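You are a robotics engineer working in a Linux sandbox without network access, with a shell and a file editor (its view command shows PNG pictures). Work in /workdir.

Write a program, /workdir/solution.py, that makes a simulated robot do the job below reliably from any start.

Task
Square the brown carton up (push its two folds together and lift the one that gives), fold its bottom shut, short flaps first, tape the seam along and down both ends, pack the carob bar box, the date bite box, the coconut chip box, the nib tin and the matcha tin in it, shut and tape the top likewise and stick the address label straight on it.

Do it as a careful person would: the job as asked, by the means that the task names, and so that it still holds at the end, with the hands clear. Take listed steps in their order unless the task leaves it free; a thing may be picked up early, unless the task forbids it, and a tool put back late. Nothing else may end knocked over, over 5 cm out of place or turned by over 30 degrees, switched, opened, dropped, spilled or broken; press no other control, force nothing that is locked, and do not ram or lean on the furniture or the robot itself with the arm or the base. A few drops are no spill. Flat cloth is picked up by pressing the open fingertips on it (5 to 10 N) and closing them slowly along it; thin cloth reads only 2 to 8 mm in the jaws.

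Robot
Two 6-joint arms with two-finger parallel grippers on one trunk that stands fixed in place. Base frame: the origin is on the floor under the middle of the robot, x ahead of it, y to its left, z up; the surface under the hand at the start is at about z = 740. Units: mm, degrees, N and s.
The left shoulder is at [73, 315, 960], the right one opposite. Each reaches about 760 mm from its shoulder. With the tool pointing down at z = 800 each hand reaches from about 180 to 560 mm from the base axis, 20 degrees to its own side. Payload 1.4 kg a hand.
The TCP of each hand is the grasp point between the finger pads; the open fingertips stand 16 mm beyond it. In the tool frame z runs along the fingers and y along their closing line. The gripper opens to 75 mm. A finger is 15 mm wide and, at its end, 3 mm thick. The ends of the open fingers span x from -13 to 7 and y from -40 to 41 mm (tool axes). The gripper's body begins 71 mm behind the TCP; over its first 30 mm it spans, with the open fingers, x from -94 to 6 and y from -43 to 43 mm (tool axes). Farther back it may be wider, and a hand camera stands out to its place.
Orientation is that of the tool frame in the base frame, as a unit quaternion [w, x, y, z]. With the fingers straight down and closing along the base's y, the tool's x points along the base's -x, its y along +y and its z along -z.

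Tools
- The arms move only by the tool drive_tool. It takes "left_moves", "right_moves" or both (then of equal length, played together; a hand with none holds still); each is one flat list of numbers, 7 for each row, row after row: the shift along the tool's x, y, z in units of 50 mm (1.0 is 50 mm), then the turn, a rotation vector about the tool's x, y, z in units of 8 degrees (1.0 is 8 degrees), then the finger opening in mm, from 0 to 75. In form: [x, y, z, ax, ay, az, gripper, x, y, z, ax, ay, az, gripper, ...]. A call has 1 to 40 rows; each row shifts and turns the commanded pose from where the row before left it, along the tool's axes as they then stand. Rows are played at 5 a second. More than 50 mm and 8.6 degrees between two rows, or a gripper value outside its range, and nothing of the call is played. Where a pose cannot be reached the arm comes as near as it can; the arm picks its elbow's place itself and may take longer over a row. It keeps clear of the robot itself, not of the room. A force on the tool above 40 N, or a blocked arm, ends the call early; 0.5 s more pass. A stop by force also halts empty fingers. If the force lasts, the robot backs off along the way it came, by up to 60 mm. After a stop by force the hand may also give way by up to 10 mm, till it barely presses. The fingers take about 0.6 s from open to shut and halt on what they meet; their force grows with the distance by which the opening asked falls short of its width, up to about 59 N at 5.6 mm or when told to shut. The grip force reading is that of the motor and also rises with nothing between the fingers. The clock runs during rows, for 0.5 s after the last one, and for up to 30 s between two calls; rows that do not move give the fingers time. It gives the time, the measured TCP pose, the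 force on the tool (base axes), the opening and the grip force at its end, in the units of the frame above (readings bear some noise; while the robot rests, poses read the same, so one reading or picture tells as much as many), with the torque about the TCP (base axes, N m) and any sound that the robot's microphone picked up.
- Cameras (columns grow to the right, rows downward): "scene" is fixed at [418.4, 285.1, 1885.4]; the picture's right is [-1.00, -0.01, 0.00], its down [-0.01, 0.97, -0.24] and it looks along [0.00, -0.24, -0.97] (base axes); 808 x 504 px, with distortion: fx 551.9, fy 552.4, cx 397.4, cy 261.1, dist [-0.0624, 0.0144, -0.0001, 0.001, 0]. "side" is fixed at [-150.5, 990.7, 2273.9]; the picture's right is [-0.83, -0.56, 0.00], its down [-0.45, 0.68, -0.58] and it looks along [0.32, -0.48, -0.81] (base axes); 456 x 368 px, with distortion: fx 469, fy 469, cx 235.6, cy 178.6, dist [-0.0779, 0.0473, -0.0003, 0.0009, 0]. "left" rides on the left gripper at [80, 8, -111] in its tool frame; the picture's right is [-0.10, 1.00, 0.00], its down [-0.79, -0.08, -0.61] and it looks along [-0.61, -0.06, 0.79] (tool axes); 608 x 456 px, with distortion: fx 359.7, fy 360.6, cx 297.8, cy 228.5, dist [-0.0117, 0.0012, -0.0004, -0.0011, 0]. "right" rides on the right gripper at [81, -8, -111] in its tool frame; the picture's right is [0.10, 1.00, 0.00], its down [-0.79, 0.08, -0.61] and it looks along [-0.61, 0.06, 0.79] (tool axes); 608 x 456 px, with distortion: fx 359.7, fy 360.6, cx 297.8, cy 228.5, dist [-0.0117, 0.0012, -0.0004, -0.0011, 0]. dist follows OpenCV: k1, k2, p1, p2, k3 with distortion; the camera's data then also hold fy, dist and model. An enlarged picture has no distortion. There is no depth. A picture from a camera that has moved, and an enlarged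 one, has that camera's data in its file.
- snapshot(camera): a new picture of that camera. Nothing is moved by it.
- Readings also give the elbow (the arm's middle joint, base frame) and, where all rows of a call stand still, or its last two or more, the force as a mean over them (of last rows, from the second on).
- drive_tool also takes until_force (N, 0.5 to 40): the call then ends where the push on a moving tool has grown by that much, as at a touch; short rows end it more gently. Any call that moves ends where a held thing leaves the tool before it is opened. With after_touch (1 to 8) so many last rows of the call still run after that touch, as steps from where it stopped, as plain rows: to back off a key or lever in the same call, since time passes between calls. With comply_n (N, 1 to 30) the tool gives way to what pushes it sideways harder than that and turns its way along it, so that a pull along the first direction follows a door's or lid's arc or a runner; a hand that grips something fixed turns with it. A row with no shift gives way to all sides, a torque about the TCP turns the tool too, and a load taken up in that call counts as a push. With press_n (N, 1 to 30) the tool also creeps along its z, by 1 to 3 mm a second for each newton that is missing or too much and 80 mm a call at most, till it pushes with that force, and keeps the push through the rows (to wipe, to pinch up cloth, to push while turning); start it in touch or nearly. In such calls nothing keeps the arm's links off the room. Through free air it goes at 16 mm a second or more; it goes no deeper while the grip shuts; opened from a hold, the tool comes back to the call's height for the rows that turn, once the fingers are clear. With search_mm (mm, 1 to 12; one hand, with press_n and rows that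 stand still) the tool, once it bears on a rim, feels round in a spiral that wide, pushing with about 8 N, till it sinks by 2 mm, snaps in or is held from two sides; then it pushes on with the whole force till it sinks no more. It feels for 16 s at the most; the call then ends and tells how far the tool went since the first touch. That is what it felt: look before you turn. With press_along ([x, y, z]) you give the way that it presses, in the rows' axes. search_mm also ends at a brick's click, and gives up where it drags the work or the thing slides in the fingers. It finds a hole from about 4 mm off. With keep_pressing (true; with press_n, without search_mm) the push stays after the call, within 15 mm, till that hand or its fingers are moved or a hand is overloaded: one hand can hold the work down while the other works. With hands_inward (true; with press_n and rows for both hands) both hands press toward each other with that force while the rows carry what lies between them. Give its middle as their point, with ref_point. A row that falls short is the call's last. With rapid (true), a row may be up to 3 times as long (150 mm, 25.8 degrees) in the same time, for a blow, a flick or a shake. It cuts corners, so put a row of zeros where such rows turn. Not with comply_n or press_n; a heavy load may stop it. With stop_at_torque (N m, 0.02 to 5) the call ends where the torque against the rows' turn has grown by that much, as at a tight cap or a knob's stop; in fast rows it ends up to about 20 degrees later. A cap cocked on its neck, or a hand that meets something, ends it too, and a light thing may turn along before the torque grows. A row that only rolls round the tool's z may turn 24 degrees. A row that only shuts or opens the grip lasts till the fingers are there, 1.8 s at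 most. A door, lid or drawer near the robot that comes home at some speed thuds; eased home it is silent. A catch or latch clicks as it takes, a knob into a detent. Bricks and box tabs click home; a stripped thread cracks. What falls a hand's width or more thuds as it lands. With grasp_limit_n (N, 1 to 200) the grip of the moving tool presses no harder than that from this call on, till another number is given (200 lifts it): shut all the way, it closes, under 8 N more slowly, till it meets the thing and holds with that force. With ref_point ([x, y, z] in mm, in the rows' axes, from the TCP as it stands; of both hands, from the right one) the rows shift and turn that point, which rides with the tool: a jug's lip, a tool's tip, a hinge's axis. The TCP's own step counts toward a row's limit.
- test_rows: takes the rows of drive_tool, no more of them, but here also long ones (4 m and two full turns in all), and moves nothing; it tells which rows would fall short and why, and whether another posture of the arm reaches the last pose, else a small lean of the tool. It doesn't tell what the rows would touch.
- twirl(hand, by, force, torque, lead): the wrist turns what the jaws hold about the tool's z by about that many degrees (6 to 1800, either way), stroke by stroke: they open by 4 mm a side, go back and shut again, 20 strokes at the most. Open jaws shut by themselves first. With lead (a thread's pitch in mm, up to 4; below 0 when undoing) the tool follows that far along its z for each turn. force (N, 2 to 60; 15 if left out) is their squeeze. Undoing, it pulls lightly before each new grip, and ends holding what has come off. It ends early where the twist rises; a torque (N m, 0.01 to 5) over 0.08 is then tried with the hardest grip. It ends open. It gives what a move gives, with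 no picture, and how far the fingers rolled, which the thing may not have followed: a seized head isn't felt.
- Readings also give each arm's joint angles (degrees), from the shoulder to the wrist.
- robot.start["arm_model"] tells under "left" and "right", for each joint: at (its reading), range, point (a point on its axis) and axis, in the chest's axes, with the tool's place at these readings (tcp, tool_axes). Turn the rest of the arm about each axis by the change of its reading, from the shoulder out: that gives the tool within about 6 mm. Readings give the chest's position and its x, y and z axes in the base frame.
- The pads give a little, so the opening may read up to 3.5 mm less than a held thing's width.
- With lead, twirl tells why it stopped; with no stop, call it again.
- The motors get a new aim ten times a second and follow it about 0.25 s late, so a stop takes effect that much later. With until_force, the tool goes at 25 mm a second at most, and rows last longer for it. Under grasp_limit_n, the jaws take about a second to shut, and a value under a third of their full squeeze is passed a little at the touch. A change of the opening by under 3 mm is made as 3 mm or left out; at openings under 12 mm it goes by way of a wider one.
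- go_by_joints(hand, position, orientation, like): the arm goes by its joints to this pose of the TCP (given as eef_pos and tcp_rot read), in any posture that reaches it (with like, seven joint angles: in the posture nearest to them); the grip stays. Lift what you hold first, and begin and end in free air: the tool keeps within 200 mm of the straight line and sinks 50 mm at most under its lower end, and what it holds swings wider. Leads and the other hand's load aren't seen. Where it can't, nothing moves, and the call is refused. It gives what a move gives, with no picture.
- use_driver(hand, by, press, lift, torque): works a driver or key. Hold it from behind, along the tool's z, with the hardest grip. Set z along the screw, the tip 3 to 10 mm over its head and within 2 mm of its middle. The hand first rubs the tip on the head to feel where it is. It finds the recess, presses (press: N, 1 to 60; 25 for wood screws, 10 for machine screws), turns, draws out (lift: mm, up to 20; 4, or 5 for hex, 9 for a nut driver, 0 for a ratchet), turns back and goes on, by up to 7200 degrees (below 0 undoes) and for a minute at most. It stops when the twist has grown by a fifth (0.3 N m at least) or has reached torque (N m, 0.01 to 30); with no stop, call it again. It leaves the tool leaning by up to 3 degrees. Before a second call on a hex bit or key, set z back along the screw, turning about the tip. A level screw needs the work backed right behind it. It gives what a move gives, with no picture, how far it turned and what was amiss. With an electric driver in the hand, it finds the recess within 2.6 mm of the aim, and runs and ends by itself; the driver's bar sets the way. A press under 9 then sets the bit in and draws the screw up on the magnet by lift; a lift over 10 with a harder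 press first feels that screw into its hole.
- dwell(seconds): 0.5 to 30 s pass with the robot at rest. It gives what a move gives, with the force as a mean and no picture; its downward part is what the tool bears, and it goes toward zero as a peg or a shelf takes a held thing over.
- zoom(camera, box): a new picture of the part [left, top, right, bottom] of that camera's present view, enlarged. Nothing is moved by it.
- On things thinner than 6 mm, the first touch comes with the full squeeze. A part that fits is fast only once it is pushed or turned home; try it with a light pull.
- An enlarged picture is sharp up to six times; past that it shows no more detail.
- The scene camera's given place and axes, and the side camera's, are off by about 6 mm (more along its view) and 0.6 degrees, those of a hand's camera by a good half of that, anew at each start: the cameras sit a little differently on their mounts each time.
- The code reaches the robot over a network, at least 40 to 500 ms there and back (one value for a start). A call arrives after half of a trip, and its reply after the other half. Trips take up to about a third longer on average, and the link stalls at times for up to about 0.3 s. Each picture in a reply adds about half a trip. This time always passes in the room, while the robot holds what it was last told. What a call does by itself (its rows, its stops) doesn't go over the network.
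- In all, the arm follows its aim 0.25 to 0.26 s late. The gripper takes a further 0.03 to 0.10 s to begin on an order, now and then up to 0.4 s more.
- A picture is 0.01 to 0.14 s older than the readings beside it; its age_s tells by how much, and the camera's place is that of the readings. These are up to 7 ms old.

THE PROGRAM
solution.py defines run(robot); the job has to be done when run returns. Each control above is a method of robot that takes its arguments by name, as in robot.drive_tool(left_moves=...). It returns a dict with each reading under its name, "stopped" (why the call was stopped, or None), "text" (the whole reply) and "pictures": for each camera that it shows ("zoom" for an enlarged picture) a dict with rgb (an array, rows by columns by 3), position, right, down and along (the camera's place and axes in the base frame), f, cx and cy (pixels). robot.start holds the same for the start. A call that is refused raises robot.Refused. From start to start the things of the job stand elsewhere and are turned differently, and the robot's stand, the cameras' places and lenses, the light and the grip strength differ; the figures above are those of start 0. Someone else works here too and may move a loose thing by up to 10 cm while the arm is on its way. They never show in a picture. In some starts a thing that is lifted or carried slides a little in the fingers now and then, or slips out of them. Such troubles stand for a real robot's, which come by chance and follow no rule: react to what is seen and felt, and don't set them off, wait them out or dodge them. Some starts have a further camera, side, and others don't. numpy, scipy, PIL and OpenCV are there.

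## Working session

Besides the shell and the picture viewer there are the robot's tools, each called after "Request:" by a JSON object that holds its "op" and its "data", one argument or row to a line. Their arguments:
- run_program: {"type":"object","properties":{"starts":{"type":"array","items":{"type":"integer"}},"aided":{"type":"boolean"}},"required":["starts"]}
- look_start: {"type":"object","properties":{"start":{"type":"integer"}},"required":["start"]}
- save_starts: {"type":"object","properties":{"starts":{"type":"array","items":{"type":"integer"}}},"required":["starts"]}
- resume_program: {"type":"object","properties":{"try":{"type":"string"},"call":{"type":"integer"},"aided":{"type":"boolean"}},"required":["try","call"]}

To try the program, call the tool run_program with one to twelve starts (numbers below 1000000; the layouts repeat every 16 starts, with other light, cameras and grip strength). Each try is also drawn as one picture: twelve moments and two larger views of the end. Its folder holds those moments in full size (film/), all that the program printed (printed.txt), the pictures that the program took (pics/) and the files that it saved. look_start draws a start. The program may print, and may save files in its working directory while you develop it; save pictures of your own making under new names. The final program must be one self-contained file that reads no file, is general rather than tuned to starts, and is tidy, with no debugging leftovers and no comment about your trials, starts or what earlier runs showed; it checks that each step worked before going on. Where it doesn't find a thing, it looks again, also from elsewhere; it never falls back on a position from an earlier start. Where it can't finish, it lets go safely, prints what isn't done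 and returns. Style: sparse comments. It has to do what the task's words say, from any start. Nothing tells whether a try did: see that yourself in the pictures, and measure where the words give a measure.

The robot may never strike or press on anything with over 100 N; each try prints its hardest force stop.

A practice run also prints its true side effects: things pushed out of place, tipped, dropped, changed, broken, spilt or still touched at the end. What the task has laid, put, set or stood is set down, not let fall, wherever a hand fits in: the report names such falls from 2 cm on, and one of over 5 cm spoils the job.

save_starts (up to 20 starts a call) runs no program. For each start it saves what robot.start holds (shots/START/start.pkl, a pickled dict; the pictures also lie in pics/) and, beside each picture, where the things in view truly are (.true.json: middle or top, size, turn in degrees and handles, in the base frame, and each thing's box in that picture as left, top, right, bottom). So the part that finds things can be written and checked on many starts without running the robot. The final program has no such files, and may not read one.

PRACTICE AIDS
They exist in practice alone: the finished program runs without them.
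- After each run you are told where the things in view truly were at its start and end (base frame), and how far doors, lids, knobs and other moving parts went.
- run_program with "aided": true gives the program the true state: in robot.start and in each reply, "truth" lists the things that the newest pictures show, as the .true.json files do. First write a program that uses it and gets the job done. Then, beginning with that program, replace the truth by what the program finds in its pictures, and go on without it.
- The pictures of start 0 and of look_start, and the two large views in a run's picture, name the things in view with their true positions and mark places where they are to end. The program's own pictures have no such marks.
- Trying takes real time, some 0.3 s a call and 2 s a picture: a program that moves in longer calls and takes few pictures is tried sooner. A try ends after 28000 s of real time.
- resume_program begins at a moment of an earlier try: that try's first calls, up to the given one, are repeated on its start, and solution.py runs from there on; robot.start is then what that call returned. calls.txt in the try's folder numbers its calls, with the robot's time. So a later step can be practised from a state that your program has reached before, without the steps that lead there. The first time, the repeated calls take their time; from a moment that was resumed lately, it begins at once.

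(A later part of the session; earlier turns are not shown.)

```bash
cd /workdir; cat src/d_steps.py | head -620
```

```text
FOLD_AT = Place(388, -8, 13)  # both hands reach the short flaps here
TAPE_AT = Place(445, -20, 60)  # here the gun passes the holding arm
ASIDE = Place(325, -100, 13), Place(428, -90, 53)  # the same, where the goods had to make way
ROLLER, ROLL = V(141.5, -50.5, 0), V(37, 8.5, 0)  # in the gun's frame
GUN_Z = 37
TURN_GRIP, TAPE_GRIP = V(-52, -17.5, 0), V(-38, -17.5, 0)
TAPE_HAND = ry(-10) @ DOWN @ rz(180)
CLAMP_HAND = {"left": rz(210) @ ry(-60) @ DOWN @ rz(-45), "right": rz(15) @ ry(-55) @ DOWN @ rz(100)}
# Where each good goes in the carton (across, along, underside), and the hand's pitch as it takes and leaves it
STOW = {"carob bar box": (33, -30, 8, 14, 14), "date bite box": (-33, -30, 8, 14, 14),
        "coconut chip box": (-31, -28, 44, 14, 14), "nib tin": (31, -57, 40, 20, 24), "matcha tin": (31, 1, 40, 16, 5)}
LABEL_HAND, LABEL_X = ry(-63) @ DOWN @ rz(-90), -29
PAD = 7  # from a fingertip's middle to what it touches
FLAP_END = 90, 60  # place and pitch of a pinch that keeps the hand clear of the other flaps
FOLDED = 33  # a flap that has been folded springs back no farther
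HOLD = 21  # N with which the left hand keeps the carton down


def along_seam(pitch, lean=0):
    """Fingers closing across the seam, pointing away from its near end and, by lean, to the near side."""
    return rz(-90) @ rx(-lean) @ ry(-pitch) @ DOWN


def on_flap(half, angle, r, off):
    """Outward and upward place of a point that stands off a flap's outer face."""
    a = rad(angle)
    return half - r * np.sin(a) + off * np.cos(a), r * np.cos(a) + off * np.sin(a)


def drawn_in(hand, p, R, opening=None):
    """The waypoint, moved toward the shoulder till it is within reach."""
    way = (shoulder(hand) - p) * V(1, 1, 0)
    return next(((p + k * way, R, opening) for k in np.linspace(0, 0.4, 21) if ik(hand, p + k * way, R)[1] > 3), (p, R, opening))


def poking(hand, tip, lean=0, roll=0):
    """Waypoint of shut fingertips at a point, leaning the more the farther out it is."""
    far = tip - shoulder(hand)
    R = rz(heading(far)) @ rx(lean) @ ry(-np.interp(np.hypot(*far[:2]), [400, 540], [12, 26])) @ DOWN @ rz(roll)
    return tip - 16 * R[:, 2], R, 0


def off_platform(p, R):
    """How far the gripper's body stays from the robot's platform."""
    points = p + block(np.linspace(-94, 6, 6), (-43, 43), (-71, -100)) @ R.T
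    return np.linalg.norm(points - np.clip(points, PLATFORM[0], PLATFORM[-1]), axis=1).min()


def shoves(pattern):
    """Pushes on a board's edges at which a fingertip does not slip, as complex numbers in the board's frame."""
    length, width, _ = np.abs(pattern.solids[0][0])
    side, lever, slant, by = (grid((2, 1), (0.8, 0.2), (48, 12), (45, 15)) + V(0, 0, 0, 60)).T
    normal = 1j ** side
    arm = normal * np.where(side % 2, 1j * lever * length - width, 1j * lever * width - length)
    way = normal * by * np.exp(1j * rad(slant))
    spin = (arm.conj() * way).imag / (95 ** 2 + abs(arm) ** 2)
    shift = way - 1j * spin * arm
    return np.array([arm, normal, way, shift, np.exp(1j * spin)])[:, (abs(np.angle(shift / normal)) < rad(28)) & (side > -2)]


def next_shove(pattern, board, goal, carton, penalty):
    """The first of the two pushes that best take a board to its goal, or None if it gains too little.

    Pushes that start at the carton cost the penalty. Those along an arm are shunned, as the finger digs in or jumps.
    """
    arm, normal, way, shift, spin = shoves(pattern)
    here, there, box = ((complex(*place.origin[:2]), np.exp(1j * rad(place.yaw))) for place in (board, goal, carton))

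    def miss(at, turn):
        return abs(at - there[0]) + 1.5 * deg(abs(np.angle(turn / there[1])))

    def pushes(at, turn):
        start, end = at + turn * (arm - 20 * normal), at + turn * (arm + way)
        off = (start - box[0]) / box[1]
        toll = 10 + penalty * ((abs(off.real) < 150) & (abs(off.imag) < 195)) + 500 * (np.minimum(start.real, end.real) < 252)
        tolls = []
        for hand in SIDE:
            a, b = (point - complex(*shoulder(hand)[:2]) for point in (start, end))
            lengthwise = abs(np.cos(np.angle(turn * way / (a + b))))
            tolls.append(toll + 500 * (np.maximum(abs(a), abs(b)) > 565) + 150 * np.maximum(0, lengthwise - 0.4))
        return np.array(tolls), at + turn * shift, turn * spin

    tolls, at, turn = pushes(*here)
    later, *ends = pushes(at[:, None], turn[:, None])
    cost = tolls + 0.2 * miss(at, turn) + 0.8 * np.minimum(miss(at, turn), (later.min(0) + miss(*ends)).min(1))
    hand, i = np.unravel_index(cost.argmin(), cost.shape)
    if cost.min() < miss(*here) - 5:
        end = board.moved(shift[i].real, shift[i].imag, deg(np.angle(spin[i])))
        spot, *directions = (board.axes @ V(z[i].real, z[i].imag, 0) for z in (arm, normal, way))
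        return end, list(SIDE)[hand], board.origin + spot, *directions


class Job:
    def __init__(self, robot):
        self.arms = Arms(robot)
        self.eyes = Eyes(self.arms)
        self.top, self.flaps = TALL, np.zeros(4)
        self.gun = self.board_home = self.tray_home = None
        self.gun_held, self.goods = False, {}

    def calibrate(self):
        for _ in range(3):
            learnt = all(self.eyes.calibrate(h, self.box) for h in SIDE)
            self.box, before = self.eyes.flat(self.box), self.box
            if learnt and self.box.near(before, 3, 1):
                self.room = Room(self.eyes.look("scene"), self.box)
                return
        raise Trouble("the hands' cameras did not see the carton well")

    def see_goods(self, near):
        """Also gives the place of the board under them."""
        for i, name in enumerate(GOODS):
            rough = self.eyes.good(name, near, 220 if i else 300)
            near = self.goods[name] = self.eyes.good(name, rough, 20)
        carob, _, coconut, *_ = (good.origin for good in self.goods.values())
        return Place(*carob[:2], heading(coconut - carob)).moved(x=110)

    def look_round(self):
        self.eyes.clear_the_view()
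        self.arms.park()
        self.box = self.eyes.first_flat()
        self.tray = self.see_goods(Place(400, 200, 90))

    def survey(self):
        self.look_round()
        right_side, places = self.tray.moved(y=-670), (FOLD_AT, TAPE_AT)
        if self.tray.near(TAPE_AT, 130, 360):
            self.clear_the_middle()
            self.draw_out()
            places = ASIDE
        self.take_stock(right_side, places)

    def take_stock(self, right_side, places):
        eyes = self.eyes
        self.calibrate()
        walls = rim((-80, 80), (-114, 114))
        self.fold_at = self.room.nearest(places[0], walls)
        self.tape_at = self.room.nearest(places[1], np.vstack([walls, rim((-25, 25), (-195, 0))]))
        self.gun = self.gun_home = eyes.gun(eyes.gun(right_side.moved(x=-20), 330))
        self.label = eyes.label(eyes.label(Place(*self.gun.origin[:2], right_side.yaw).moved(x=180), 330))
        self.note("places", self.fold_at, self.tape_at, self.arms.rest["left"][0], self.arms.rest["right"][0])

    def clear_the_middle(self):
        """Pushes the goods' board from where the hands have to work to the table's near left corner."""
        self.calibrate()
        home = self.tray_home = self.see_goods(self.tray)
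        x, y = (max(by for by in range(0, 145, 3) if not by or self.room.inside(home.at(*by * way)) > spare)
                for way, spare in ((V(-1, 0, 0), 38), (V(0, 1, 0), 48)))
        self.note("corner", x, y)
        self.tray = self.move_board(TRAY, home, home.moved(-x, y, 32), self.see_goods)

    def draw_out(self):
        """Draws the flat carton out from under the robot's platform."""
        for _ in range(7):
            self.box = self.eyes.flat(self.box, 60)
            middle = self.box.moved(y=-75)
            if middle.origin[0] > 300:
                return
            way = unit(ASIDE[0].at(0, -90, 0) - middle.origin)
            end = Place(*(middle.origin + 65 * way)[:2], middle.yaw)
            self.attempt(self.slide, middle, end, {"right": 110 * way}, 10)
            self.box = middle.towards(end, 0.7).moved(y=75)
        raise Trouble("the flat carton would not come out")

    def withdraw(self):
        """Lets go of the carton and takes the hands out of the way."""
        arms = self.arms
        arms.untrim()
        for h in SIDE:
            p, R = arms.pose(h)
            if np.linalg.norm(p - arms.rest[h][0]) > 60:
                with suppress(Trouble):
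                    arms.go(h, (p, R, max(arms.grip[h], 30)), push=FREE[h], speed=99, spin=20, hold=3)
                    back = p - 55 * R[:, 2] + 15 * UP
                    arms.go(h, (back, R, None), (V(*back[:2], max(back[2], TABLE + self.top + 95)), R, None), speed=15, hold=0)
        arms.park()

    def attempt(self, action, *arguments):
        """Tells whether the action ran to its end; if it did not, the hands are taken away."""
        try:
            action(*arguments)
            return True
        except Trouble as trouble:
            self.note("FAILED", action.__name__, str(trouble)[:90])
            self.withdraw()
            return False

    def see_box(self, guess=None, flaps=None):
        """The flaps are taken to stand as expected, or else as they last did."""
        likely = [self.flaps] if flaps is None else [V(*flaps), self.flaps]
        self.box, self.shear, self.flaps = self.eyes.box(guess or self.box, self.top, likely)

    def slide(self, start, end, spots, force):
        """Slides the flat carton's middle from start to end under fingertips that stand off it by spots."""
        arms = self.arms

        def tips(k, up):
            middle, turn = start.towards(end, k).at(0, 0, 9 + up), rz((k - 0.5) * (end.yaw - start.yaw))
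            return {h: poking(h, middle + turn @ spot) for h, spot in spots.items()}

        arms.move(**both(tips(0, 110)), by_joints=True, hold=0)
        arms.move(**both(tips(0, 25)), hold=0)
        arms.move(**both(tips(0, 3)), speed=6, hold=0)
        arms.move(push={h: -force * UP for h in spots})
        way = {h: tips(1, 0)[h][0] - tips(0, 0)[h][0] for h in spots}
        push = {h: 2.8 * w / max(np.linalg.norm(w), 10) - 0.9 * force * UP for h, w in way.items()}
        arms.move(**both(*[tips(k, 3) for k in np.linspace(0, 1, 7)[1:]]), speed=7, push=push, hold=3)
        for _ in range(2):
            for h in spots:
                arms.trim(h, [UP], 0.8)
            arms.move(push=push)
        self.note("slide lag", *[arms.aim[h][0] - arms.pose(h)[0] for h in spots])
        arms.untrim()
        arms.move(push=FREE)
        arms.move(**both(tips(1, 25), tips(1, 110)), speed=20, hold=0)
        arms.park()

    def shove(self, hand, spot, normal, way):
        """Pushes on a board's edge with the back of a finger, as hard as it takes. The finger slides on the table, if that is there."""
        arms, start, away = self.arms, spot - 20 * normal, heading(spot - shoulder(hand))
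        slant, ahead, length = heading(normal) - away, unit(way), np.linalg.norm(way)

        def tip(point, z):
            lean = np.interp(point[0], [255, 305], [0, 22]) * np.sin(rad(slant))  # upright beside the platform
            return poking(hand, point + z * UP, lean, wrap(90 - slant - away / 3, 180) + away / 3)

        arms.go(hand, tip(start, 110), by_joints=True, hold=0)
        arms.go(hand, tip(start, 20), speed=15)
        arms.settle(hand)
        arms.go(hand, tip(start, -12), speed=4)
        floor = arms.tip(hand)[2] - TABLE
        on_table = floor > -6
        z, done, force = 0 if on_table else 4, 0, 3
        arms.go(hand, tip(start, z), tip(spot, z), speed=4)
        while done < length - 4 and force < 15 and (rise := arms.tip(hand)[2] - TABLE - max(floor, z)) < 9:
            goal, down = min(done + 13, length + 3), 0.3 * force * on_table + np.clip(0.6 * (rise - 1), 0, 4)
            arms.go(hand, tip(spot - 4 * normal + goal * ahead, z), speed=5, hold=1, ramp=2, push=force * ahead - down * UP)
            done = (arms.tip(hand) - spot + 4 * normal) @ ahead
            force = max(1, force + 0.15 * (goal - done - 3))
            self.note("shove", goal, done, force * 10, arms.aim[hand][0] - arms.pose(hand)[0], arms.tip(hand), floor)
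            arms.trim(hand, [ahead, UP] if on_table else [ahead], 0.3)
            if not on_table and done < 2:  # it may have caught on the table's edge
                z += 1
        back = (arms.tip(hand) - 15 * normal) * V(1, 1, 0) + TABLE * UP
        arms.untrim(hand)
        arms.go(hand, tip(back, 12), tip(back, 110), speed=10, hold=0, push=FREE[hand])
        arms.park(hand)

    def move_board(self, pattern, board, goal, see=None):
        """Gives the place that the board has got to."""
        carton = (self.box, 500) if self.top == SHORT else (self.box.moved(y=-75), 25)
        for i in range(10):
            plan = not board.near(goal, min(16 + 5 * i, 35), 10) and next_shove(pattern, board, goal, *carton)
            if not plan:
                break
            self.note("plan", board, goal, *plan)
            self.attempt(self.shove, *plan[1:])
            board = board.towards(plan[0], 0.6)
            board = see(board) if see else self.eyes.board(pattern, board)
        if not board.near(goal, 38, 18):
            raise Trouble("a board would not move")
        return board

    def move_gun_board(self, goal):
        self.board = self.move_board(GUN_BOARD, self.board, goal)
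        self.gun = self.eyes.gun(self.board.moved(yaw=10))

    def make_room(self):
        if self.board_home:
            raise Trouble("there is no room to square the carton")
        self.board = self.board_home = self.eyes.board(GUN_BOARD, self.gun.moved(yaw=-10))
        self.move_gun_board(self.board.moved(y=-70))
        self.box = self.eyes.flat(self.box)
        self.room = Room(self.eyes.look("scene"), self.box)

    def board_back(self):
        if self.board_home:
            self.board = self.eyes.board(GUN_BOARD, self.board)
            self.move_gun_board(self.board_home)

    def lay_out(self):
        """Slides the flat carton to where it can be squared. If it is cramped, the gun's board makes way."""
        for _ in range(12):
            middle = self.box.moved(y=-75)
            if self.room.slack(middle.numbers()) >= 0:
                return
            end = self.room.next_slide(middle)
            if end is None:
                self.make_room()
                continue
            self.note("slide", end.moved(y=75))
            self.attempt(self.slide, middle, end, {h: V(0, 95 * s, 0) for h, s in SIDE.items()}, 4)
            self.box = self.eyes.flat(middle.towards(end, 0.7).moved(y=75), 60)
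        raise Trouble("the flat carton would not slide into place")

    def raise_fold(self, lean, rise, force):
        """Pushes the folds together and swings the one that rises over, a little past square."""
        arms, flat = self.arms, self.box
        C = flat.axes

        def folds(gap, z):
< truncated lines 304-317 >
...-113, floor[1]) + rx(-t) @ V(0, -150, 0) - over, rx(-slant) @ ry(-10 - t / 9) @ DOWN)

        def swing(start, end, force, hold=0):
            ts = np.linspace(start, end, abs(end - start) // 3 + 1)[1:]
            diagonal = unit(V(0, 220 + 150 * np.cos(rad(end)), -150 * np.sin(rad(end))))
            arms.move(left=[backstop(t) for t in ts], right=[lifter(t) for t in ts], hold=hold,
                      push={"left": C @ V(0, -0.7 * force, -5), "right": force * C @ diagonal})

        arms.move(**both(folds(12, (150, 150))), by_joints=True, hold=0)
        arms.move(**both(folds(12, (22, 22))))
        arms.move(**both(folds(12, (-3, -3))), speed=4)
        floor = V(*[arms.tip(h)[2] - TABLE for h in SIDE])
        z = floor + V(0, rise)
        arms.move(**both(folds(12, z)), speed=3)
        arms.move(**both(folds(0, z)), speed=4, push=squeeze(4, 3, 3))
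        arms.move(hold=3, push=squeeze(12, 6, 13))
        self.note("folds", floor, *[flat.local(arms.tip(h)) for h in SIDE])
        if np.linalg.norm(arms.tip("left") - arms.tip("right")) < 352:
            raise Trouble("a finger slipped over the fold")
        arms.move(**both(folds(0, z + V(0, 8))), speed=2, hold=3, ramp=6, push=squeeze(0.86 * force, 0.37 * force, force))
        self.note("squeezed", *[flat.local(arms.tip(h)) for h in SIDE], *[arms.now[h + "_wrist_force"] for h in SIDE])
        arms.go("right", folds(-3, z + V(0, 32))["right"], speed=3, hold=0)
        swing(15, 24, 10)
        swing(24, 51, 4)
        swing(51, 72, 3, 2)
        self.note("lag", (arms.aim["right"][0] - arms.pose("right")[0]) @ C)
        lag = (arms.aim["right"][0] - arms.pose("right")[0]) @ C[:, 1]
        if lag > 32:
            swing(72, 15, 3)
        if not 0 < lag < 32:
            raise Trouble("the fold did not rise")
        swing(72, 114, 4)
        arms.shift("right", C @ V(0, 44, -32), speed=6)
        arms.dwell(12)
        self.note("over", *[flat.local(arms.tip(h)) for h in SIDE])
        p, stop = arms.aim["right"][0], backstop(114)[0]
        arms.go("right", (p + C @ V(0, -110, 50), None, None), (p + C @ V(0, -210, 60), None, None),
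                speed=12, hold=0, push=FREE["right"])
        arms.move(push=FREE)
        arms.move(left=[(stop + C @ V(0, 20, 30), None, None), (stop + C @ V(0, 70, 170), None, None)],
                  right=[(p + C @ V(0, -220, 115), None, None)], hold=0)
        arms.park()

    def square(self):
        for way in ((-12, 5, 28), (-12, 4, 33), (10, 0, 30), (-12, 6, 35), (-12, 3, 30), (10, 1, 35), (-12, 7, 33), (-12, 5, 38)):
            self.lay_out()
            if self.attempt(self.raise_fold, *way):
                with suppress(Trouble):
                    self.box, angle = self.eyes.tube(self.box)
                    if abs(angle - 90) < 18:
                        break
            self.box = self.eyes.flat(self.box, 60)
        else:
            raise Trouble("the carton would not open")
        self.board_back()

    def shut_on(self, hand, what, least, most, limit=200):
        self.arms.fingers(hand, 0, hold=3 if limit == 200 else 5, grasp_limit_n=limit)
        self.note(what, self.arms.width(hand))
        if not least < self.arms.width(hand) < most:
            raise Trouble(f"the {hand} hand missed the {what}")

    def swing_up(self, goal):
        """Lifts the lying carton by its upper bottom flap and stands it bottom up."""
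        arms, tube = self.arms, self.box

        def hand(pitch):
            return ry(-pitch) @ DOWN @ rz(-90)

        def holding(x, z):
            return goal.tip(*V(x, 0, z) - 35 * hand(20)[:, 2], hand(20))

        A = hand(45)
        inward, across = A[:, 2], unit(V(1, 0, 1))
        edge = V(-125.5, 0, 155) + 40 * inward + 20 * across
        arms.go("right", tube.tip(*edge - 90 * inward + 40 * UP, A, 75), by_joints=True, hold=0)
        arms.go("right", tube.tip(*edge - 60 * inward, A), tube.tip(*edge, A), speed=15)
        arms.go("right", tube.tip(*edge + 72 * across, A), speed=12, hold=0)
        self.shut_on("right", "flap", 1.2, 8)
        arms.go("right", holding(-65, 245), speed=14, spin=4)
        arms.go("right", *[holding(228 * np.sin(rad(a)) - 75, 228 * np.cos(rad(a))) for a in (10, 20, 30, 41)], speed=12)
        arms.fingers("right", 75)
        arms.shift("right", 10 * UP - 75 * arms.aim["right"][1][:, 2])
        arms.park()

    def stand(self):
        goal = self.fold_at.moved(x=5, y=-5, yaw=-2)
        for _ in range(4):
            done = self.attempt(self.swing_up, goal)
            if not done:
                with suppress(Trouble):
                    self.box = self.eyes.tube(self.box)[0]
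                    continue
            with suppress(Trouble):
                return self.see_box(goal)
            self.box = self.eyes.tube(self.box)[0]
        raise Trouble("the carton would not stand up")

    def pinch(self, place, y, pitch, lean, r, opening=None):
        """The left hand's fingers astride the far long flap, r from its crease."""
        return place.tip(*V(76.7, y, self.top - 2) + ry(-lean) @ V(0, 0, r), along_seam(pitch, -lean), opening)

    def take_flap(self, y, pitch, lean, r):
        arms = self.arms
        arms.go("left", self.pinch(self.box, y + 25, pitch, lean, 112, 62), by_joints=True, hold=0)
        arms.go("left", self.pinch(self.box, y, pitch, lean, r, 62 if lean < 30 else 36), speed=12)
        arms.settle("left")
        self.shut_on("left", "flap", 1.2, 8)

    def tow(self, goal, *hold):
        self.arms.go("left", *[self.pinch(self.box.towards(goal, k), *hold) for k in (0.25, 0.5, 0.75, 1)], speed=8, spin=3)
        self.arms.settle("left")
        self.box = goal

    def leave_flap(self, y, pitch, lean, r):
        self.arms.fingers("left", 40)
        self.arms.untrim("left")
        self.arms.go("left", self.pinch(self.box, y + 25, pitch, lean, 112), speed=12, hold=0)

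    def drag(self, goal):
        hold = (40, 35, self.flaps[0], 45) if self.flaps[2] < 40 else (*FLAP_END, self.flaps[0], 45)
        self.take_flap(*hold)
        self.tow(goal, *hold)
        self.leave_flap(*hold)
        self.arms.park("left")

    def place(self, goal, mm=15, degrees=5):
        """Moves the open carton by its far long flap."""
        for i in range(4):
            if self.box.near(goal, mm + 4 * i, degrees + i):
                return
            self.attempt(self.drag, goal)
            self.see_box()
        if not self.box.near(goal, mm + 20, degrees + 6):
            raise Trouble("the carton would not move into place")

    def fold(self, fingers, half, hinge, end, start=0, brace=0):
        """Folds flaps inward under the given fingers, with a push that follows the angle and radius that they read.

        The other hand, if one folds alone, holds against it and presses down by brace. Gives the way back.
        """
        arms, box = self.arms, self.box
        out = {h: SIDE[h] * (V(0, 1, 0) if half > 100 else V(1, 0, 0)) for h in fingers}

        def radius(a):
            return np.interp(a, [30, 90], [58, 50])

        def tips(a, away=0, up=0):
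            x, z = on_flap(half, a, radius(a), PAD)
            return {h: box.tip(*spot + out[h] * (x + away) + UP * (hinge + z + up), attitude, grip)
                    for h, (spot, attitude, grip) in fingers.items()}

        arms.move(**both(tips(start, 22, 50)), by_joints=True, hold=0)
        arms.move(**both(tips(start, 22)), speed=10)
        arms.settle(*fingers)
        arms.move(**both(tips(start)), speed=10)
        force, angle, stalled = {h: V(2, 0) for h in fingers}, dict.fromkeys(fingers, start), 0
        while min(angle.values()) < end and stalled < 5:
            least = min(angle.values())
            goal = min(least + 14, end + 9)
            c, s = np.cos(rad(goal - 6)), np.sin(rad(goal - 6))
            push = {h: box.axes @ (f[0] * (-c * out[h] - s * UP) + f[1] * (c * UP - s * out[h])) for h, f in force.items()}
            push.update({h: -sum(push.values()) * V(0.7, 0.7, 0) - brace * UP for h in SIDE if h not in fingers})
            arms.move(**both(tips(goal)), speed=8, hold=1, ramp=2, push=push)
            for h in fingers:
                p = box.local(arms.tip(h)) - fingers[h][0]
                x, z = half - p @ out[h], p[2] - hinge
                r = np.hypot(x, z)
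                angle[h] = deg(np.arctan2(x, z) + np.arcsin(min(1, PAD / r)))
                force[h] = np.clip(force[h] + V((goal - angle[h] - 3) * 0.22, (radius(angle[h]) - r) * 0.2), [1, -5], [20, 6])
            self.note("fold", goal, angle, force)
            stalled = stalled + 1 if min(angle.values()) < least + 1.5 else 0
        return both(tips(end - 20, 0, 4), tips(45, 10, 20), tips(20, 10, 55))

    def leave_folds(self, way_back):
        self.arms.untrim()
        self.arms.move(**way_back, speed=15, hold=0, push=FREE)
        self.arms.park()

    def fold_short(self):
        """Two spread fingertips on each flap also keep the walls square."""
        fingers = {h: (V(0, 0, 0), rz(90 - 90 * s) @ along_seam(27), 52) for h, s in SIDE.items()}
        self.leave_folds(self.fold(fingers, 111.7, self.top - 5.7, 97))

    def trap_short(self):
        """Presses the short flaps flat and, as they would spring back, bends the far long flap over their edges."""
        arms, box = self.arms, self.box

        def bridge(z):
            return box.tip(-14, 59, self.top + z, ry(-12) @ rz(6) @ along_seam(-39), 0)

        arms.go("right", bridge(105), by_joints=True, hold=0)
        arms.go("right", bridge(62), speed=15)
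        arms.settle("right")
        arms.go("right", bridge(2), speed=8, push=-5 * UP, ramp=9)
        arms.settle("right")
        self.take_flap(*FLAP_END, self.flaps[0], 42)
        arms.go("left", *[self.pinch(box, *FLAP_END, lean, 42) for lean in (15, 28)], spin=4)
        arms.untrim("right")
        arms.go("right", bridge(40), speed=12, hold=0, push=FREE["right"])
        arms.shift("right", box.axes @ V(-10, -50, 70), hold=0)
        arms.park("right")

    def crease_far(self):
        """Bends the far long flap so far that, let go, it keeps the short ones down."""
        def lean_to(*leans, hold=0):
            self.arms.go("left", *[self.pinch(self.box, *FLAP_END, lean, 42) for lean in leans], spin=4, hold=hold)

        self.trap_short()
        lean_to(40, 50)
        self.tow(self.tape_at, *FLAP_END, 50, 42)
        lean_to(60, 70, hold=20)
        lean_to(56, 42, 28, hold=2)
        self.leave_flap(*FLAP_END, 28, 42)
        self.arms.park("left")

    def fold_long(self):
        """The far flap goes first, against a brace on the near wall; pressed flat, it frees the near one of the short ones."""
        arms, (far, near) = self.arms, self.flaps[:2]

        def wall(away, up=0):
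            return self.box.tip(-78.5 - PAD - away, 0, self.top - 28 + up, ry(-50) @ DOWN, 70)

        arms.go("right", wall(45, 70), by_joints=True, hold=0)
        arms.go("right", wall(18), speed=15)
        arms.settle("right")
        arms.go("right", wall(0), speed=6)
        way_back = self.fold({"left": (V(0, 0, 0), along_seam(27, 25), 0)}, 76.7, self.top - 2, 81, far - 3)
        arms.move(push={"left": -16 * UP, "right": FREE["right"]})
        arms.untrim("right")
        arms.go("right", wall(25), wall(30, 70), speed=15, hold=0)
        way_back.update(self.fold({"right": (V(0, 0, 0), ry(-43) @ DOWN, 70)}, 76.7, self.top - 2, 81, near, 16))
        self.leave_folds(way_back)

    def fold_flaps(self):
        """Folds the short flaps, then the long ones, going by what the flaps are seen to do."""
        for _ in range(9):
            far, near, short = *self.flaps[:2], min(self.flaps[2:])
            if short < FOLDED < max(far, near):
                break
            if min(far, near) > FOLDED:
                return
            if short < FOLDED:
                place, action, outcome = self.fold_at, self.fold_short, [0, 0, 55, 55]
            elif far < 18:
                place, action, outcome = self.fold_at, self.crease_far, [30, near, 82, 86]
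            else:
                place, action, outcome = self.tape_at, self.fold_long, [47, 47, 86, 86]
            self.place(place, 22, 8)
            self.attempt(action)
            self.see_box(flaps=outcome)
        raise Trouble("the flaps would not stay folded")

    def at_gun(self, place, spot, attitude, up, grip=None):
        return place.at(*spot + UP * (GUN_Z + up)), place.axes @ attitude, grip

    def see_gun(self):
        """If someone has moved the gun, its home has moved with it."""
        left, self.gun = self.gun, self.eyes.gun(self.gun)
        if not self.gun_held and not self.gun.near(left, 22, 12):
            self.gun_home = self.gun.moved(*left.local(self.gun_home.origin)[:2], self.gun_home.yaw - left.yaw)
        self.gun_held = False

    def grasp_gun(self, spot, attitude, trust=0):
        """The hand's own view corrects the aim across the handle and, as far as it is trusted, along it."""
        arms = self.arms
        arms.go("right", self.at_gun(self.gun, spot, attitude, 120, 60), by_joints=True, spin=8, hold=0)
        arms.go("right", self.at_gun(self.gun, spot, attitude, 45))
        arms.settle("right")
        seen = self.eyes.below("right", see_gun, self.gun, 0.25)
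        if not seen.near(self.gun, 40, 12):
            raise Trouble("the tape gun is not where it was")
        self.gun = self.gun.moved(*self.gun.local(seen.origin)[:2] * V(trust, 0.8), 0.5 * (seen.yaw - self.gun.yaw))
        arms.go("right", self.at_gun(self.gun, spot, attitude, 0), speed=8)
        self.gun_held = True
        self.shut_on("right", "handle", 17, 27)
        arms.untrim("right")
        arms.go("right", self.at_gun(self.gun, spot, attitude, 24), speed=6, push=3.5 * UP)

    def lay_gun(self, place, spot, attitude):
        arms = self.arms
        arms.go("right", self.at_gun(place, spot, attitude, 24), speed=10, spin=5)
        arms.settle("right", times=2)
        arms.go("right", self.at_gun(place, spot, attitude, 0), speed=5, push=FREE["right"], ramp=9)
        arms.fingers("right", 60)
        arms.untrim("right")
        arms.go("right", self.at_gun(place, spot, attitude, 120), hold=0)
        arms.park("right")
        self.gun = place
        self.see_gun()

    def turn_gun(self, goal):
        """The hand leans so that it stays clear of the platform, and its camera of the table's edge."""
        for lean, pitch in product((0, 10, 18), (18, 6, -6)):
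            hand = rx(lean) @ ry(-pitch) @ DOWN
            (p, R), end = (self.at_gun(place, TURN_GRIP, hand, 0)[:2] for place in (self.gun, goal))
            if self.room.off_edge(p + R @ V(90, 0, -120), 25) and min(off_platform(p, R), off_platform(*end)) > 14:
                break
        else:
            hand = ry(6) @ DOWN
        if self.attempt(self.grasp_gun, TURN_GRIP, hand):
            self.attempt(self.lay_gun, goal, TURN_GRIP, hand)

    def handy(self, place, spare):
```

```bash
cd /workdir; sed -n 620,1013p src/d_steps.py
```

```text
    def handy(self, place, spare):
        """Tells whether the hand can take a gun that lies there the way that taping needs."""
        pose = self.at_gun(place, TAPE_GRIP, TAPE_HAND, 0)[:2]
        q = ik("right", *pose)[0]
        return (0 < q[5] < 113 - 6 * spare and off_platform(*pose) > 16 + 16 * spare
                and self.room.off_edge(links("right", q)[3], 78 + 22 * spare))

    def handy_place(self):
        """The gun's home, turned about the roll and shifted no more than it takes."""
        home = self.gun_home
        for turn, shift in sorted(grid((176, 4), (30, 10)) + V(0, 30), key=lambda change: np.abs(change) @ (1, 0.2)):
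            place = Place(*(home.at(*ROLL) - rz(home.yaw + turn) @ ROLL)[:2] + shift * V(-0.4, 1), home.yaw + turn)
            if self.handy(place, 1):
                return place
        raise Trouble("the tape gun lies out of reach")

    def take_gun(self):
        for _ in range(7):
            self.see_gun()
            goal = self.handy_place()
            if not self.handy(self.gun, 0) or not self.gun.near(goal, 40, 15):
                self.turn_gun(goal)
            elif self.attempt(self.lift_gun):
                return
        raise Trouble("the tape gun could not be picked up")

    def lift_gun(self):
        self.grasp_gun(TAPE_GRIP, TAPE_HAND, 0.7)
        self.arms.go("right", self.at_gun(self.gun, TAPE_GRIP, TAPE_HAND, 140), hold=0)

    def hold_shut(self):
        """Presses both long flaps down, one finger on each, beyond the middle of the seam."""
        arms, A = self.arms, along_seam(25)
        arms.go("left", self.box.tip(0, 57, self.top + 95, A, 70), by_joints=True, hold=0)
        arms.go("left", self.box.tip(0, 57, self.top + 55, A), speed=15)
        arms.settle("left")
        for up, share, opening in ((35, 0, 70), (22, 0.25, 62), (10, 0.5, 56), (0, 0.8, 54), (0, 1, 54)):
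            arms.go("left", self.box.tip(0, 57, self.top + up, A, opening), speed=8, hold=1, ramp=2, push=-HOLD * share * UP)
            arms.trim("left", [UP], 0.5)
        self.note("shut", self.box.local(arms.tip("left")) - self.top * UP)

    def hold_aside(self):
        arms, A = self.arms, along_seam(20, 22)
        arms.untrim("left")
        arms.shift("left", self.box.axes @ V(0, 25, 25), speed=6, hold=0, push=FREE["left"])
        arms.go("left", self.box.tip(60, 60, self.top + 25, A, 0), self.box.tip(57, 15, self.top + 20, A), speed=10)
        arms.settle("left")
        arms.go("left", self.box.tip(57, 15, self.top - 2, A), speed=6, hold=0)
        arms.go("left", push=-HOLD * UP, ramp=4, hold=3)

    def with_gun(self, y, z, tilt):
        """Pose of the hand that has the gun's roller over the seam, z above the carton's top."""
        A = self.box.axes @ np.array([[0, 0, -1], [0, -1, 0], [-1, 0, 0]]) @ rz(-tilt)
        return self.box.at(0, y, self.top + z) + A @ (TAPE_GRIP - ROLLER), A @ TAPE_HAND, None

    def roller_at(self):
        p, R = self.arms.pose("right")
        return (self.box.local(p + R @ TAPE_HAND.T @ (ROLLER - TAPE_GRIP)) - self.top * UP)[1:]

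    def roll(self, *points, force=(0, 0), contact=None, gain=0.5, **options):
        """Takes the roller through (y, z, tilt) with a force along y and z; gives the y and z that it reached."""
        arms, box = self.arms, self.box
        path = [self.with_gun(*point) for point in points]
        lever, push = box.at(0, points[-1][0], self.top + points[-1][1]) - path[-1][0], box.axes @ V(0, *force)
        brace = -HOLD * UP - np.clip(force[0], -5, 6) * box.axes[:, 1]
        arms.move(right=path, push={"right": np.r_[push + 4 * UP, np.cross(lever / 1000, push)], "left": brace}, **options)
        if gain:
            arms.trim("right", [box.axes[:, contact]] if contact else [], gain, lever)
        self.note("roll", points[-1], force, "->", self.roller_at(), arms.width("right"), " ".join(arms.sounds))
        return self.roller_at()

    def run_tape(self):
        arms, roll = self.arms, self.roll
        del arms.sounds[:]
        arms.go("right", self.with_gun(-95, 240 - self.top, 0), by_joints=True, hold=0, push=4 * UP)
        arms.go("right", self.with_gun(-150, 30, 10), speed=20, hold=0)
        roll((-150, -10, 10), speed=15, gain=0.8)
        roll((-145, -45, 10), speed=10, gain=0.8)
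        roll((-136, -67, 10), speed=6)
        loose = arms.offset["right"]
        y, z = roll((-122, -67, 10), force=(3, 0), contact=1, speed=4, hold=3)
        roll((y, -67, 10), force=(8, 0), contact=1)
        for height in (-50, -33, -17):
            y, z = roll((y - 3, height, 10), force=(7.5, 0), contact=1, speed=4)
        wall, arms.offset["right"] = y - 4, loose
        for height in range(-9, 46, 6):
            y, z = roll((wall + np.clip(height + 5, 0, 10), height, 10), force=(1.5, 0), gain=0, speed=3)
            if y > wall + 10 and z > -5:
                break
        else:
            raise Trouble("the roller did not get over the near edge")
        y, top = roll((max(y, wall + 22), z + 2, 10), force=(1, 0), gain=0, speed=3, hold=0)
        y, top = roll((y + 8, 7, 10), force=(2, -7), contact=2, speed=3)
        for along, tilt in ((wall + 62, 6), (wall + 96, 0)):
            y, top = roll((along, top, tilt), force=(1, -7), contact=2, speed=6, spin=3)
        self.hold_aside()
        for along, tilt in ((-5, -10), (20, -22), (45, -35), (75, -50), (wall + 226, -57)):
            y, top = roll((along, top, tilt), force=(0, -7), contact=2, speed=6, spin=3)
        for along in wall + np.arange(233, 280, 6):
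            y, z = roll((along, top - 2, -57), force=(0, -4), gain=0, speed=3)
            if z < top - 9:
                break
        else:
            raise Trouble("the roller did not get over the far edge")
        y, z = roll((y - 2, top - 28, -57), force=(-3, -1), contact=1, speed=3)
        for depth in (34, 54, 74):
            y, z = roll((y + 3, top - depth, -57), force=(-7.5, 0), contact=1, speed=4)
        del arms.sounds[:]
        for tilt in (-50, -43, -36, -29, -22):
            roll((y + 4, top - 74, tilt), force=(-5, 0), gain=0, spin=3, hold=1)
            if "snap" in arms.sounds:
                break
        else:
            raise Trouble("the tape did not tear off")
        roll((y + 30, top - 66, tilt), (y + 30, top - 40, -25), gain=0, speed=12, hold=0)

    def holds_gun(self):
        return self.arms.grip["right"] == 0 and 17 < self.arms.width("right") < 27

    def leave_seam(self):
        """Takes the left hand off the carton and the gun, from wherever it is, back to its place."""
        arms, box = self.arms, self.box
        arms.untrim()
        if np.linalg.norm(arms.tip("left") - box.at(0, 0, self.top)) < 150:
            arms.shift("left", box.axes @ V(15, 0, 25), speed=6, hold=0, push=FREE["left"])
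            arms.shift("left", box.axes @ V(40, 20, 30), hold=0)
        if not self.holds_gun():
            raise Trouble("the tape gun slipped out")
        y, z = self.roller_at()
        if z < 50 and abs(y) < 180:
            away = np.sign(y) * max(abs(y), 150) if z < 10 else y
            arms.shift("right", box.axes @ V(0, away - y, max(0, min(10, z))), speed=8, hold=0, push=4 * UP)
            arms.shift("right", (70 - z) * UP, speed=12, hold=0)
        if y > -100:
            arms.go("right", self.with_gun(0, 85, -10), hold=0)
        arms.go("right", self.at_gun(self.gun, TAPE_GRIP, TAPE_HAND, 150), by_joints=True, hold=0, push=4 * UP)
        arms.park("left")
        self.lay_gun(self.gun, TAPE_GRIP, TAPE_HAND)

    def tape_seam(self):
        try:
            self.hold_shut()
            self.run_tape()
            return True
        except Trouble as trouble:
            self.note("FAILED", "run_tape", str(trouble)[:90])
            return False
        finally:
            self.attempt(self.leave_seam)

    def tape(self):
        for _ in range(3):
            self.place(self.tape_at, 25, 8)
            self.take_gun()
            if self.tape_seam():
                self.box, taped = self.eyes.shut(self.box, self.top)
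                if taped:
                    return
            self.see_box()
        raise Trouble("the tape did not hold")

    def clamped(self, place, y, z, gap=-2):
        return {h: place.tip(s * (78.5 + gap), y, z, CLAMP_HAND[h], 0) for h, s in SIDE.items()}

    def clamp(self, y, z, force):
        """Holds the carton between the fingertips of both hands, on its long walls."""
        arms, box = self.arms, self.box
        arms.move(**both(self.clamped(box, y, z + 130, 50)), by_joints=True, hold=0)
        arms.move(**both(self.clamped(box, y, z + 15, 30)), speed=20, hold=0)
        arms.move(**both(self.clamped(box, y, z, 14)), speed=8)
        arms.settle(*SIDE, times=2)
        arms.move(**both(self.clamped(box, y, z)), speed=4, hold=0)
        arms.move(push={h: -s * force * box.axes[:, 0] for h, s in SIDE.items()}, ramp=4, hold=4)

    def unclamp(self, place, y, z):
        arms = self.arms
        arms.move(**both(self.clamped(place, y, z, 3)), push=FREE, ramp=4, hold=3)
        arms.untrim()
        arms.move(**both(self.clamped(place, y, z + 5, 28), self.clamped(place, y, z + 130, 50)), speed=15, hold=0)
        arms.park()

    def swing_round(self):
        """Lifts the carton off centre, so that it swings round, and sets it down on its taped end."""
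        arms, box = self.arms, self.box
        self.clamp(45, 88, 13)
        for y, z in ((55, 120), (80, 160), (110, 185), (130, 204), (125, 186), (90, 180), (45, 162), (10, 133), (-12, 98)):
            arms.move(**both(self.clamped(box, y, z)), speed=8, hold=1)
            for h in SIDE:
                arms.trim(h, [box.axes[:, 0]], 0.4)
        self.unclamp(box, -12, 98)

    def turn_over(self):
        for _ in range(3):
            done, self.top = self.attempt(self.swing_round), SHORT
            with suppress(Trouble):
                if done:
                    return self.see_box(self.box.moved(y=28), [0] * 4)
            self.top = TALL
            self.box, taped = self.eyes.shut(self.box, TALL)
            if not taped:
                break
        raise Trouble("the carton would not turn over")

    def above(self, name, z, opening=None):
        """The hand's waypoint over a good. It leans away from the robot's stand and, high up, stays within reach."""
        good = self.goods[name]
        lean = np.clip((280 - good.origin[0]) / 4.5, 0, 15) * np.cos(rad(good.yaw))
        p, R, _ = good.tip(lean * max(z - 45, 0) / 60, 0, z, along_seam(STOW[name][3], lean) if z < 200 else along_seam(14))
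        return drawn_in("left", p, R, opening) if z > 100 else (p, R, opening)

    def pick(self, name):
        arms, width = self.arms, GOODS[name][0][0]
        arms.go("left", self.above(name, 130, min(75, width + 20)), by_joints=True, hold=0)
        for _ in range(4):
            arms.go("left", self.above(name, 70), speed=15)
            arms.settle("left")
            before = self.goods[name]
            good = self.eyes.below("left", lambda view, guess, r: see_good(view, name, guess, r), before, 0.3)
            self.goods[name] = good
            if good.near(before, 7, 6):
                break
        arms.go("left", self.above(name, 21), speed=9)
        arms.settle("left")
        self.shut_on("left", name, width - 5, width + 6, 11)
        arms.untrim("left")
        arms.go("left", self.above(name, 70), speed=8, hold=0)
        arms.go("left", self.above(name, 215), speed=20, hold=0)

    def stow(self, name):
        arms, box = self.arms, self.box
        x, y, z, _, pitch = STOW[name]
        lean = -13 * np.sign(x)

        def inside(k, up, opening=None):
            return box.tip(k * x, y + (1 - k) * (-26 - y) * 0.5, up, along_seam(pitch, k * lean), opening)

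        arms.go("left", box.tip(0, -26, 215, along_seam(14)), by_joints=True, speed=20, spin=4)
        arms.settle("left")
        arms.go("left", inside(0.4, 135), inside(0.8, 105), speed=10, spin=4, hold=0)
        arms.go("left", inside(1, z + 48), speed=8, spin=4)
        arms.settle("left")
        arms.go("left", inside(1, z + 12), speed=6)
        self.note("stow", box.local(arms.tip("left")), arms.width("left"))
        if arms.width("left") < 30 or box.local(arms.tip("left"))[2] > z + 36:
            raise Trouble(f"the {name} did not go in")
        arms.fingers("left", arms.width("left") + 11)
        arms.untrim("left")
        arms.go("left", inside(1, z + 55), inside(0.7, 115), inside(0.3, 150), box.tip(0, -26, 205, along_seam(14)),
                speed=12, hold=0)

    def put_back(self, name):
        arms = self.arms
        arms.untrim("left")
        arms.go("left", drawn_in("left", V(*arms.pose("left")[0][:2], TABLE + 230), arms.aim["left"][1]), speed=12, hold=0)
        arms.go("left", self.above(name, 215), self.above(name, 70), speed=20, hold=0)
        arms.go("left", self.above(name, 21), speed=6)
        arms.fingers("left", 75)

    def carry(self, name):
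        try:
            self.pick(name)
            self.stow(name)
            self.arms.park("left")
        except Trouble:
            if self.arms.grip["left"] == 0 and abs(self.arms.width("left") - GOODS[name][0][0]) < 5:
                self.put_back(name)
            raise

    def pack(self):
        for name in GOODS:
            for _ in range(5):
                self.place(self.fold_at, 22, 7)
                self.goods[name] = self.eyes.good(name, self.goods[name])
                if np.all(np.abs(self.box.local(self.goods[name].origin)[:2]) < (75, 110)) or self.attempt(self.carry, name):
                    break
                self.see_box()
            else:
                raise Trouble(f"the {name} could not be packed")
        self.see_box()

    def peel_label(self):
        """Pinches the end that overhangs the feeder and peels the label off."""
        arms, label = self.arms, self.label
        A = ry(np.interp(np.linalg.norm((label.origin - shoulder("right"))[:2]), [370, 520], [15, 0])) @ LABEL_HAND
        while ik("right", *label.tip(-42, 0, 77, A)[:2])[0][5] < -105:
            A = A @ rz(2)
        arms.go("right", label.tip(-105, 0, 170, A, 36), by_joints=True, hold=0)
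        arms.go("right", label.tip(-85, 0, 92, A), speed=15)
        arms.settle("right", times=2)
        if not self.eyes.below("right", see_label, label, 0.2).near(label, 30, 20):
            raise Trouble("the label is not where it was")
        arms.go("right", label.tip(-42, 0, 77, A), speed=8)
        arms.settle("right", times=2)
        arms.fingers("right", 0, hold=5, grasp_limit_n=200)
        arms.go("right", label.tip(-42, 0, 140, A), speed=5, hold=0)
        arms.go("right", label.tip(-80, 0, 215, A), speed=10)
        arms.untrim("right")
        arms.go("right", self.with_label(44, 50), by_joints=True, speed=20)
        if not self.eyes.label_gone(label):
            raise Trouble("the label stayed on the feeder")

    def take_label(self):
        for _ in range(4):
            self.label = self.eyes.label(self.label)
            if self.attempt(self.peel_label):
                return
        raise Trouble("the label would not come off the feeder")

    def with_label(self, angle, up):
        """Waypoint of the hand that holds the label by one end, at this angle above its other end on the carton."""
        return self.box.tip(LABEL_X, -57 + 98 * np.cos(rad(angle)), self.top + 98 * np.sin(rad(angle)) + up, rz(-90) @ LABEL_HAND)

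    def lay_label(self):
        """Lets the hanging end touch first and draws the label down flat behind it."""
        arms, arc, place, A = self.arms, self.with_label, self.box.moved(x=LABEL_X), rz(-90) @ LABEL_HAND
        arms.go("right", arc(44, 28), speed=8)
        arms.settle("right", times=2)
        for angle in (44, 32, 20, 10, 4):
            arms.go("right", arc(angle, 4), speed=5)
            arms.trim("right", gain=0.5)
        arms.go("right", arc(4, 8)[:2] + (10,), hold=4)
        arms.go("right", place.tip(0, 62, self.top + 16, A), speed=3, hold=0)
        arms.untrim()
        arms.go("right", place.tip(0, 100, self.top + 25, A), place.tip(0, 100, self.top + 70, A), speed=8, hold=0)
        arms.park("right")

    def press_label(self):
        arms, place, A = self.arms, self.box.moved(x=LABEL_X), along_seam(20)
        arms.go("left", place.tip(0, 0, self.top + 70, A, 54), by_joints=True, hold=0)
        arms.go("left", place.tip(0, 0, self.top + 25, A), speed=15)
        arms.settle("left")
        for opening in (54, 16):
            dabs = [place.tip(0, y, self.top + z, A, opening) for y in (0, -22, -44, 22, 44) for z in (20, -20, -20, 20)]
            arms.go("left", *dabs, speed=14)
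        arms.go("left", place.tip(0, 44, self.top + 70, A), hold=0)
        arms.park("left")

    def stick_label(self):
        self.take_label()
        self.lay_label()
        self.press_label()
        self.box = self.eyes.shut(self.box, self.top)[0]
        label = self.eyes.label(self.box.moved(x=LABEL_X, yaw=90), 40, self.top)
        self.note("label", self.box.local(label.origin), wrap(label.yaw - self.box.yaw - 90, 180))
        if abs(wrap(label.yaw - self.box.yaw - 90, 180)) > 6:
            raise Trouble("the label is askew")

    def gun_back(self):
        for _ in range(4):
            self.see_gun()
            if self.gun.near(self.gun_home, 18, 10):
                return
            self.turn_gun(self.gun_home)
        raise Trouble("the tape gun would not go back")

    def set_aside(self, goal):
        self.clamp(-15, 80, 9)
        self.arms.move(**both(self.clamped(goal, -15, 82)), speed=8)
        self.unclamp(goal, -15, 82)

    def tray_back(self):
        """Moves the carton off the place of the goods' board, and that board back."""
        if not self.tray_home:
            return
        for _ in range(4):
            x, y, _ = self.tray_home.local(self.box.origin)
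            if y < -195:
                self.move_board(TRAY, self.tray, self.tray_home)
                return
            goal = Place(*self.tray_home.at(x + 25, -220, 0)[:2], self.box.yaw)
            self.attempt(self.set_aside, goal)
            self.box = self.eyes.shut(goal, self.top)[0]
        raise Trouble("the carton would not make way for the goods' board")

    def give_up(self):
        for step in (self.withdraw, self.board_back, self.gun_back)[:3 if self.gun else 1]:
            with suppress(Trouble):
                step()


def run(robot):
    job = Job(robot)
    steps = [("look the table over", job.survey), ("square the carton", job.square), ("stand it bottom up", job.stand),
             ("fold the bottom", job.fold_flaps), ("tape the bottom", job.tape), ("turn it over", job.turn_over),
             ("pack it", job.pack), ("fold the top", job.fold_flaps), ("tape the top", job.tape),
             ("put the tape gun back", job.gun_back), ("stick the label on straight", job.stick_label),
             ("tidy up", job.tray_back)]
    for i, (_, step) in enumerate(steps):
        try:
            step()
        except Trouble as trouble:
            print(f"Stopped, because {trouble}. Not done: {', '.join(name for name, _ in steps[i:])}.")
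            return job.give_up()
    print("The carton is packed, taped and labelled.")
```

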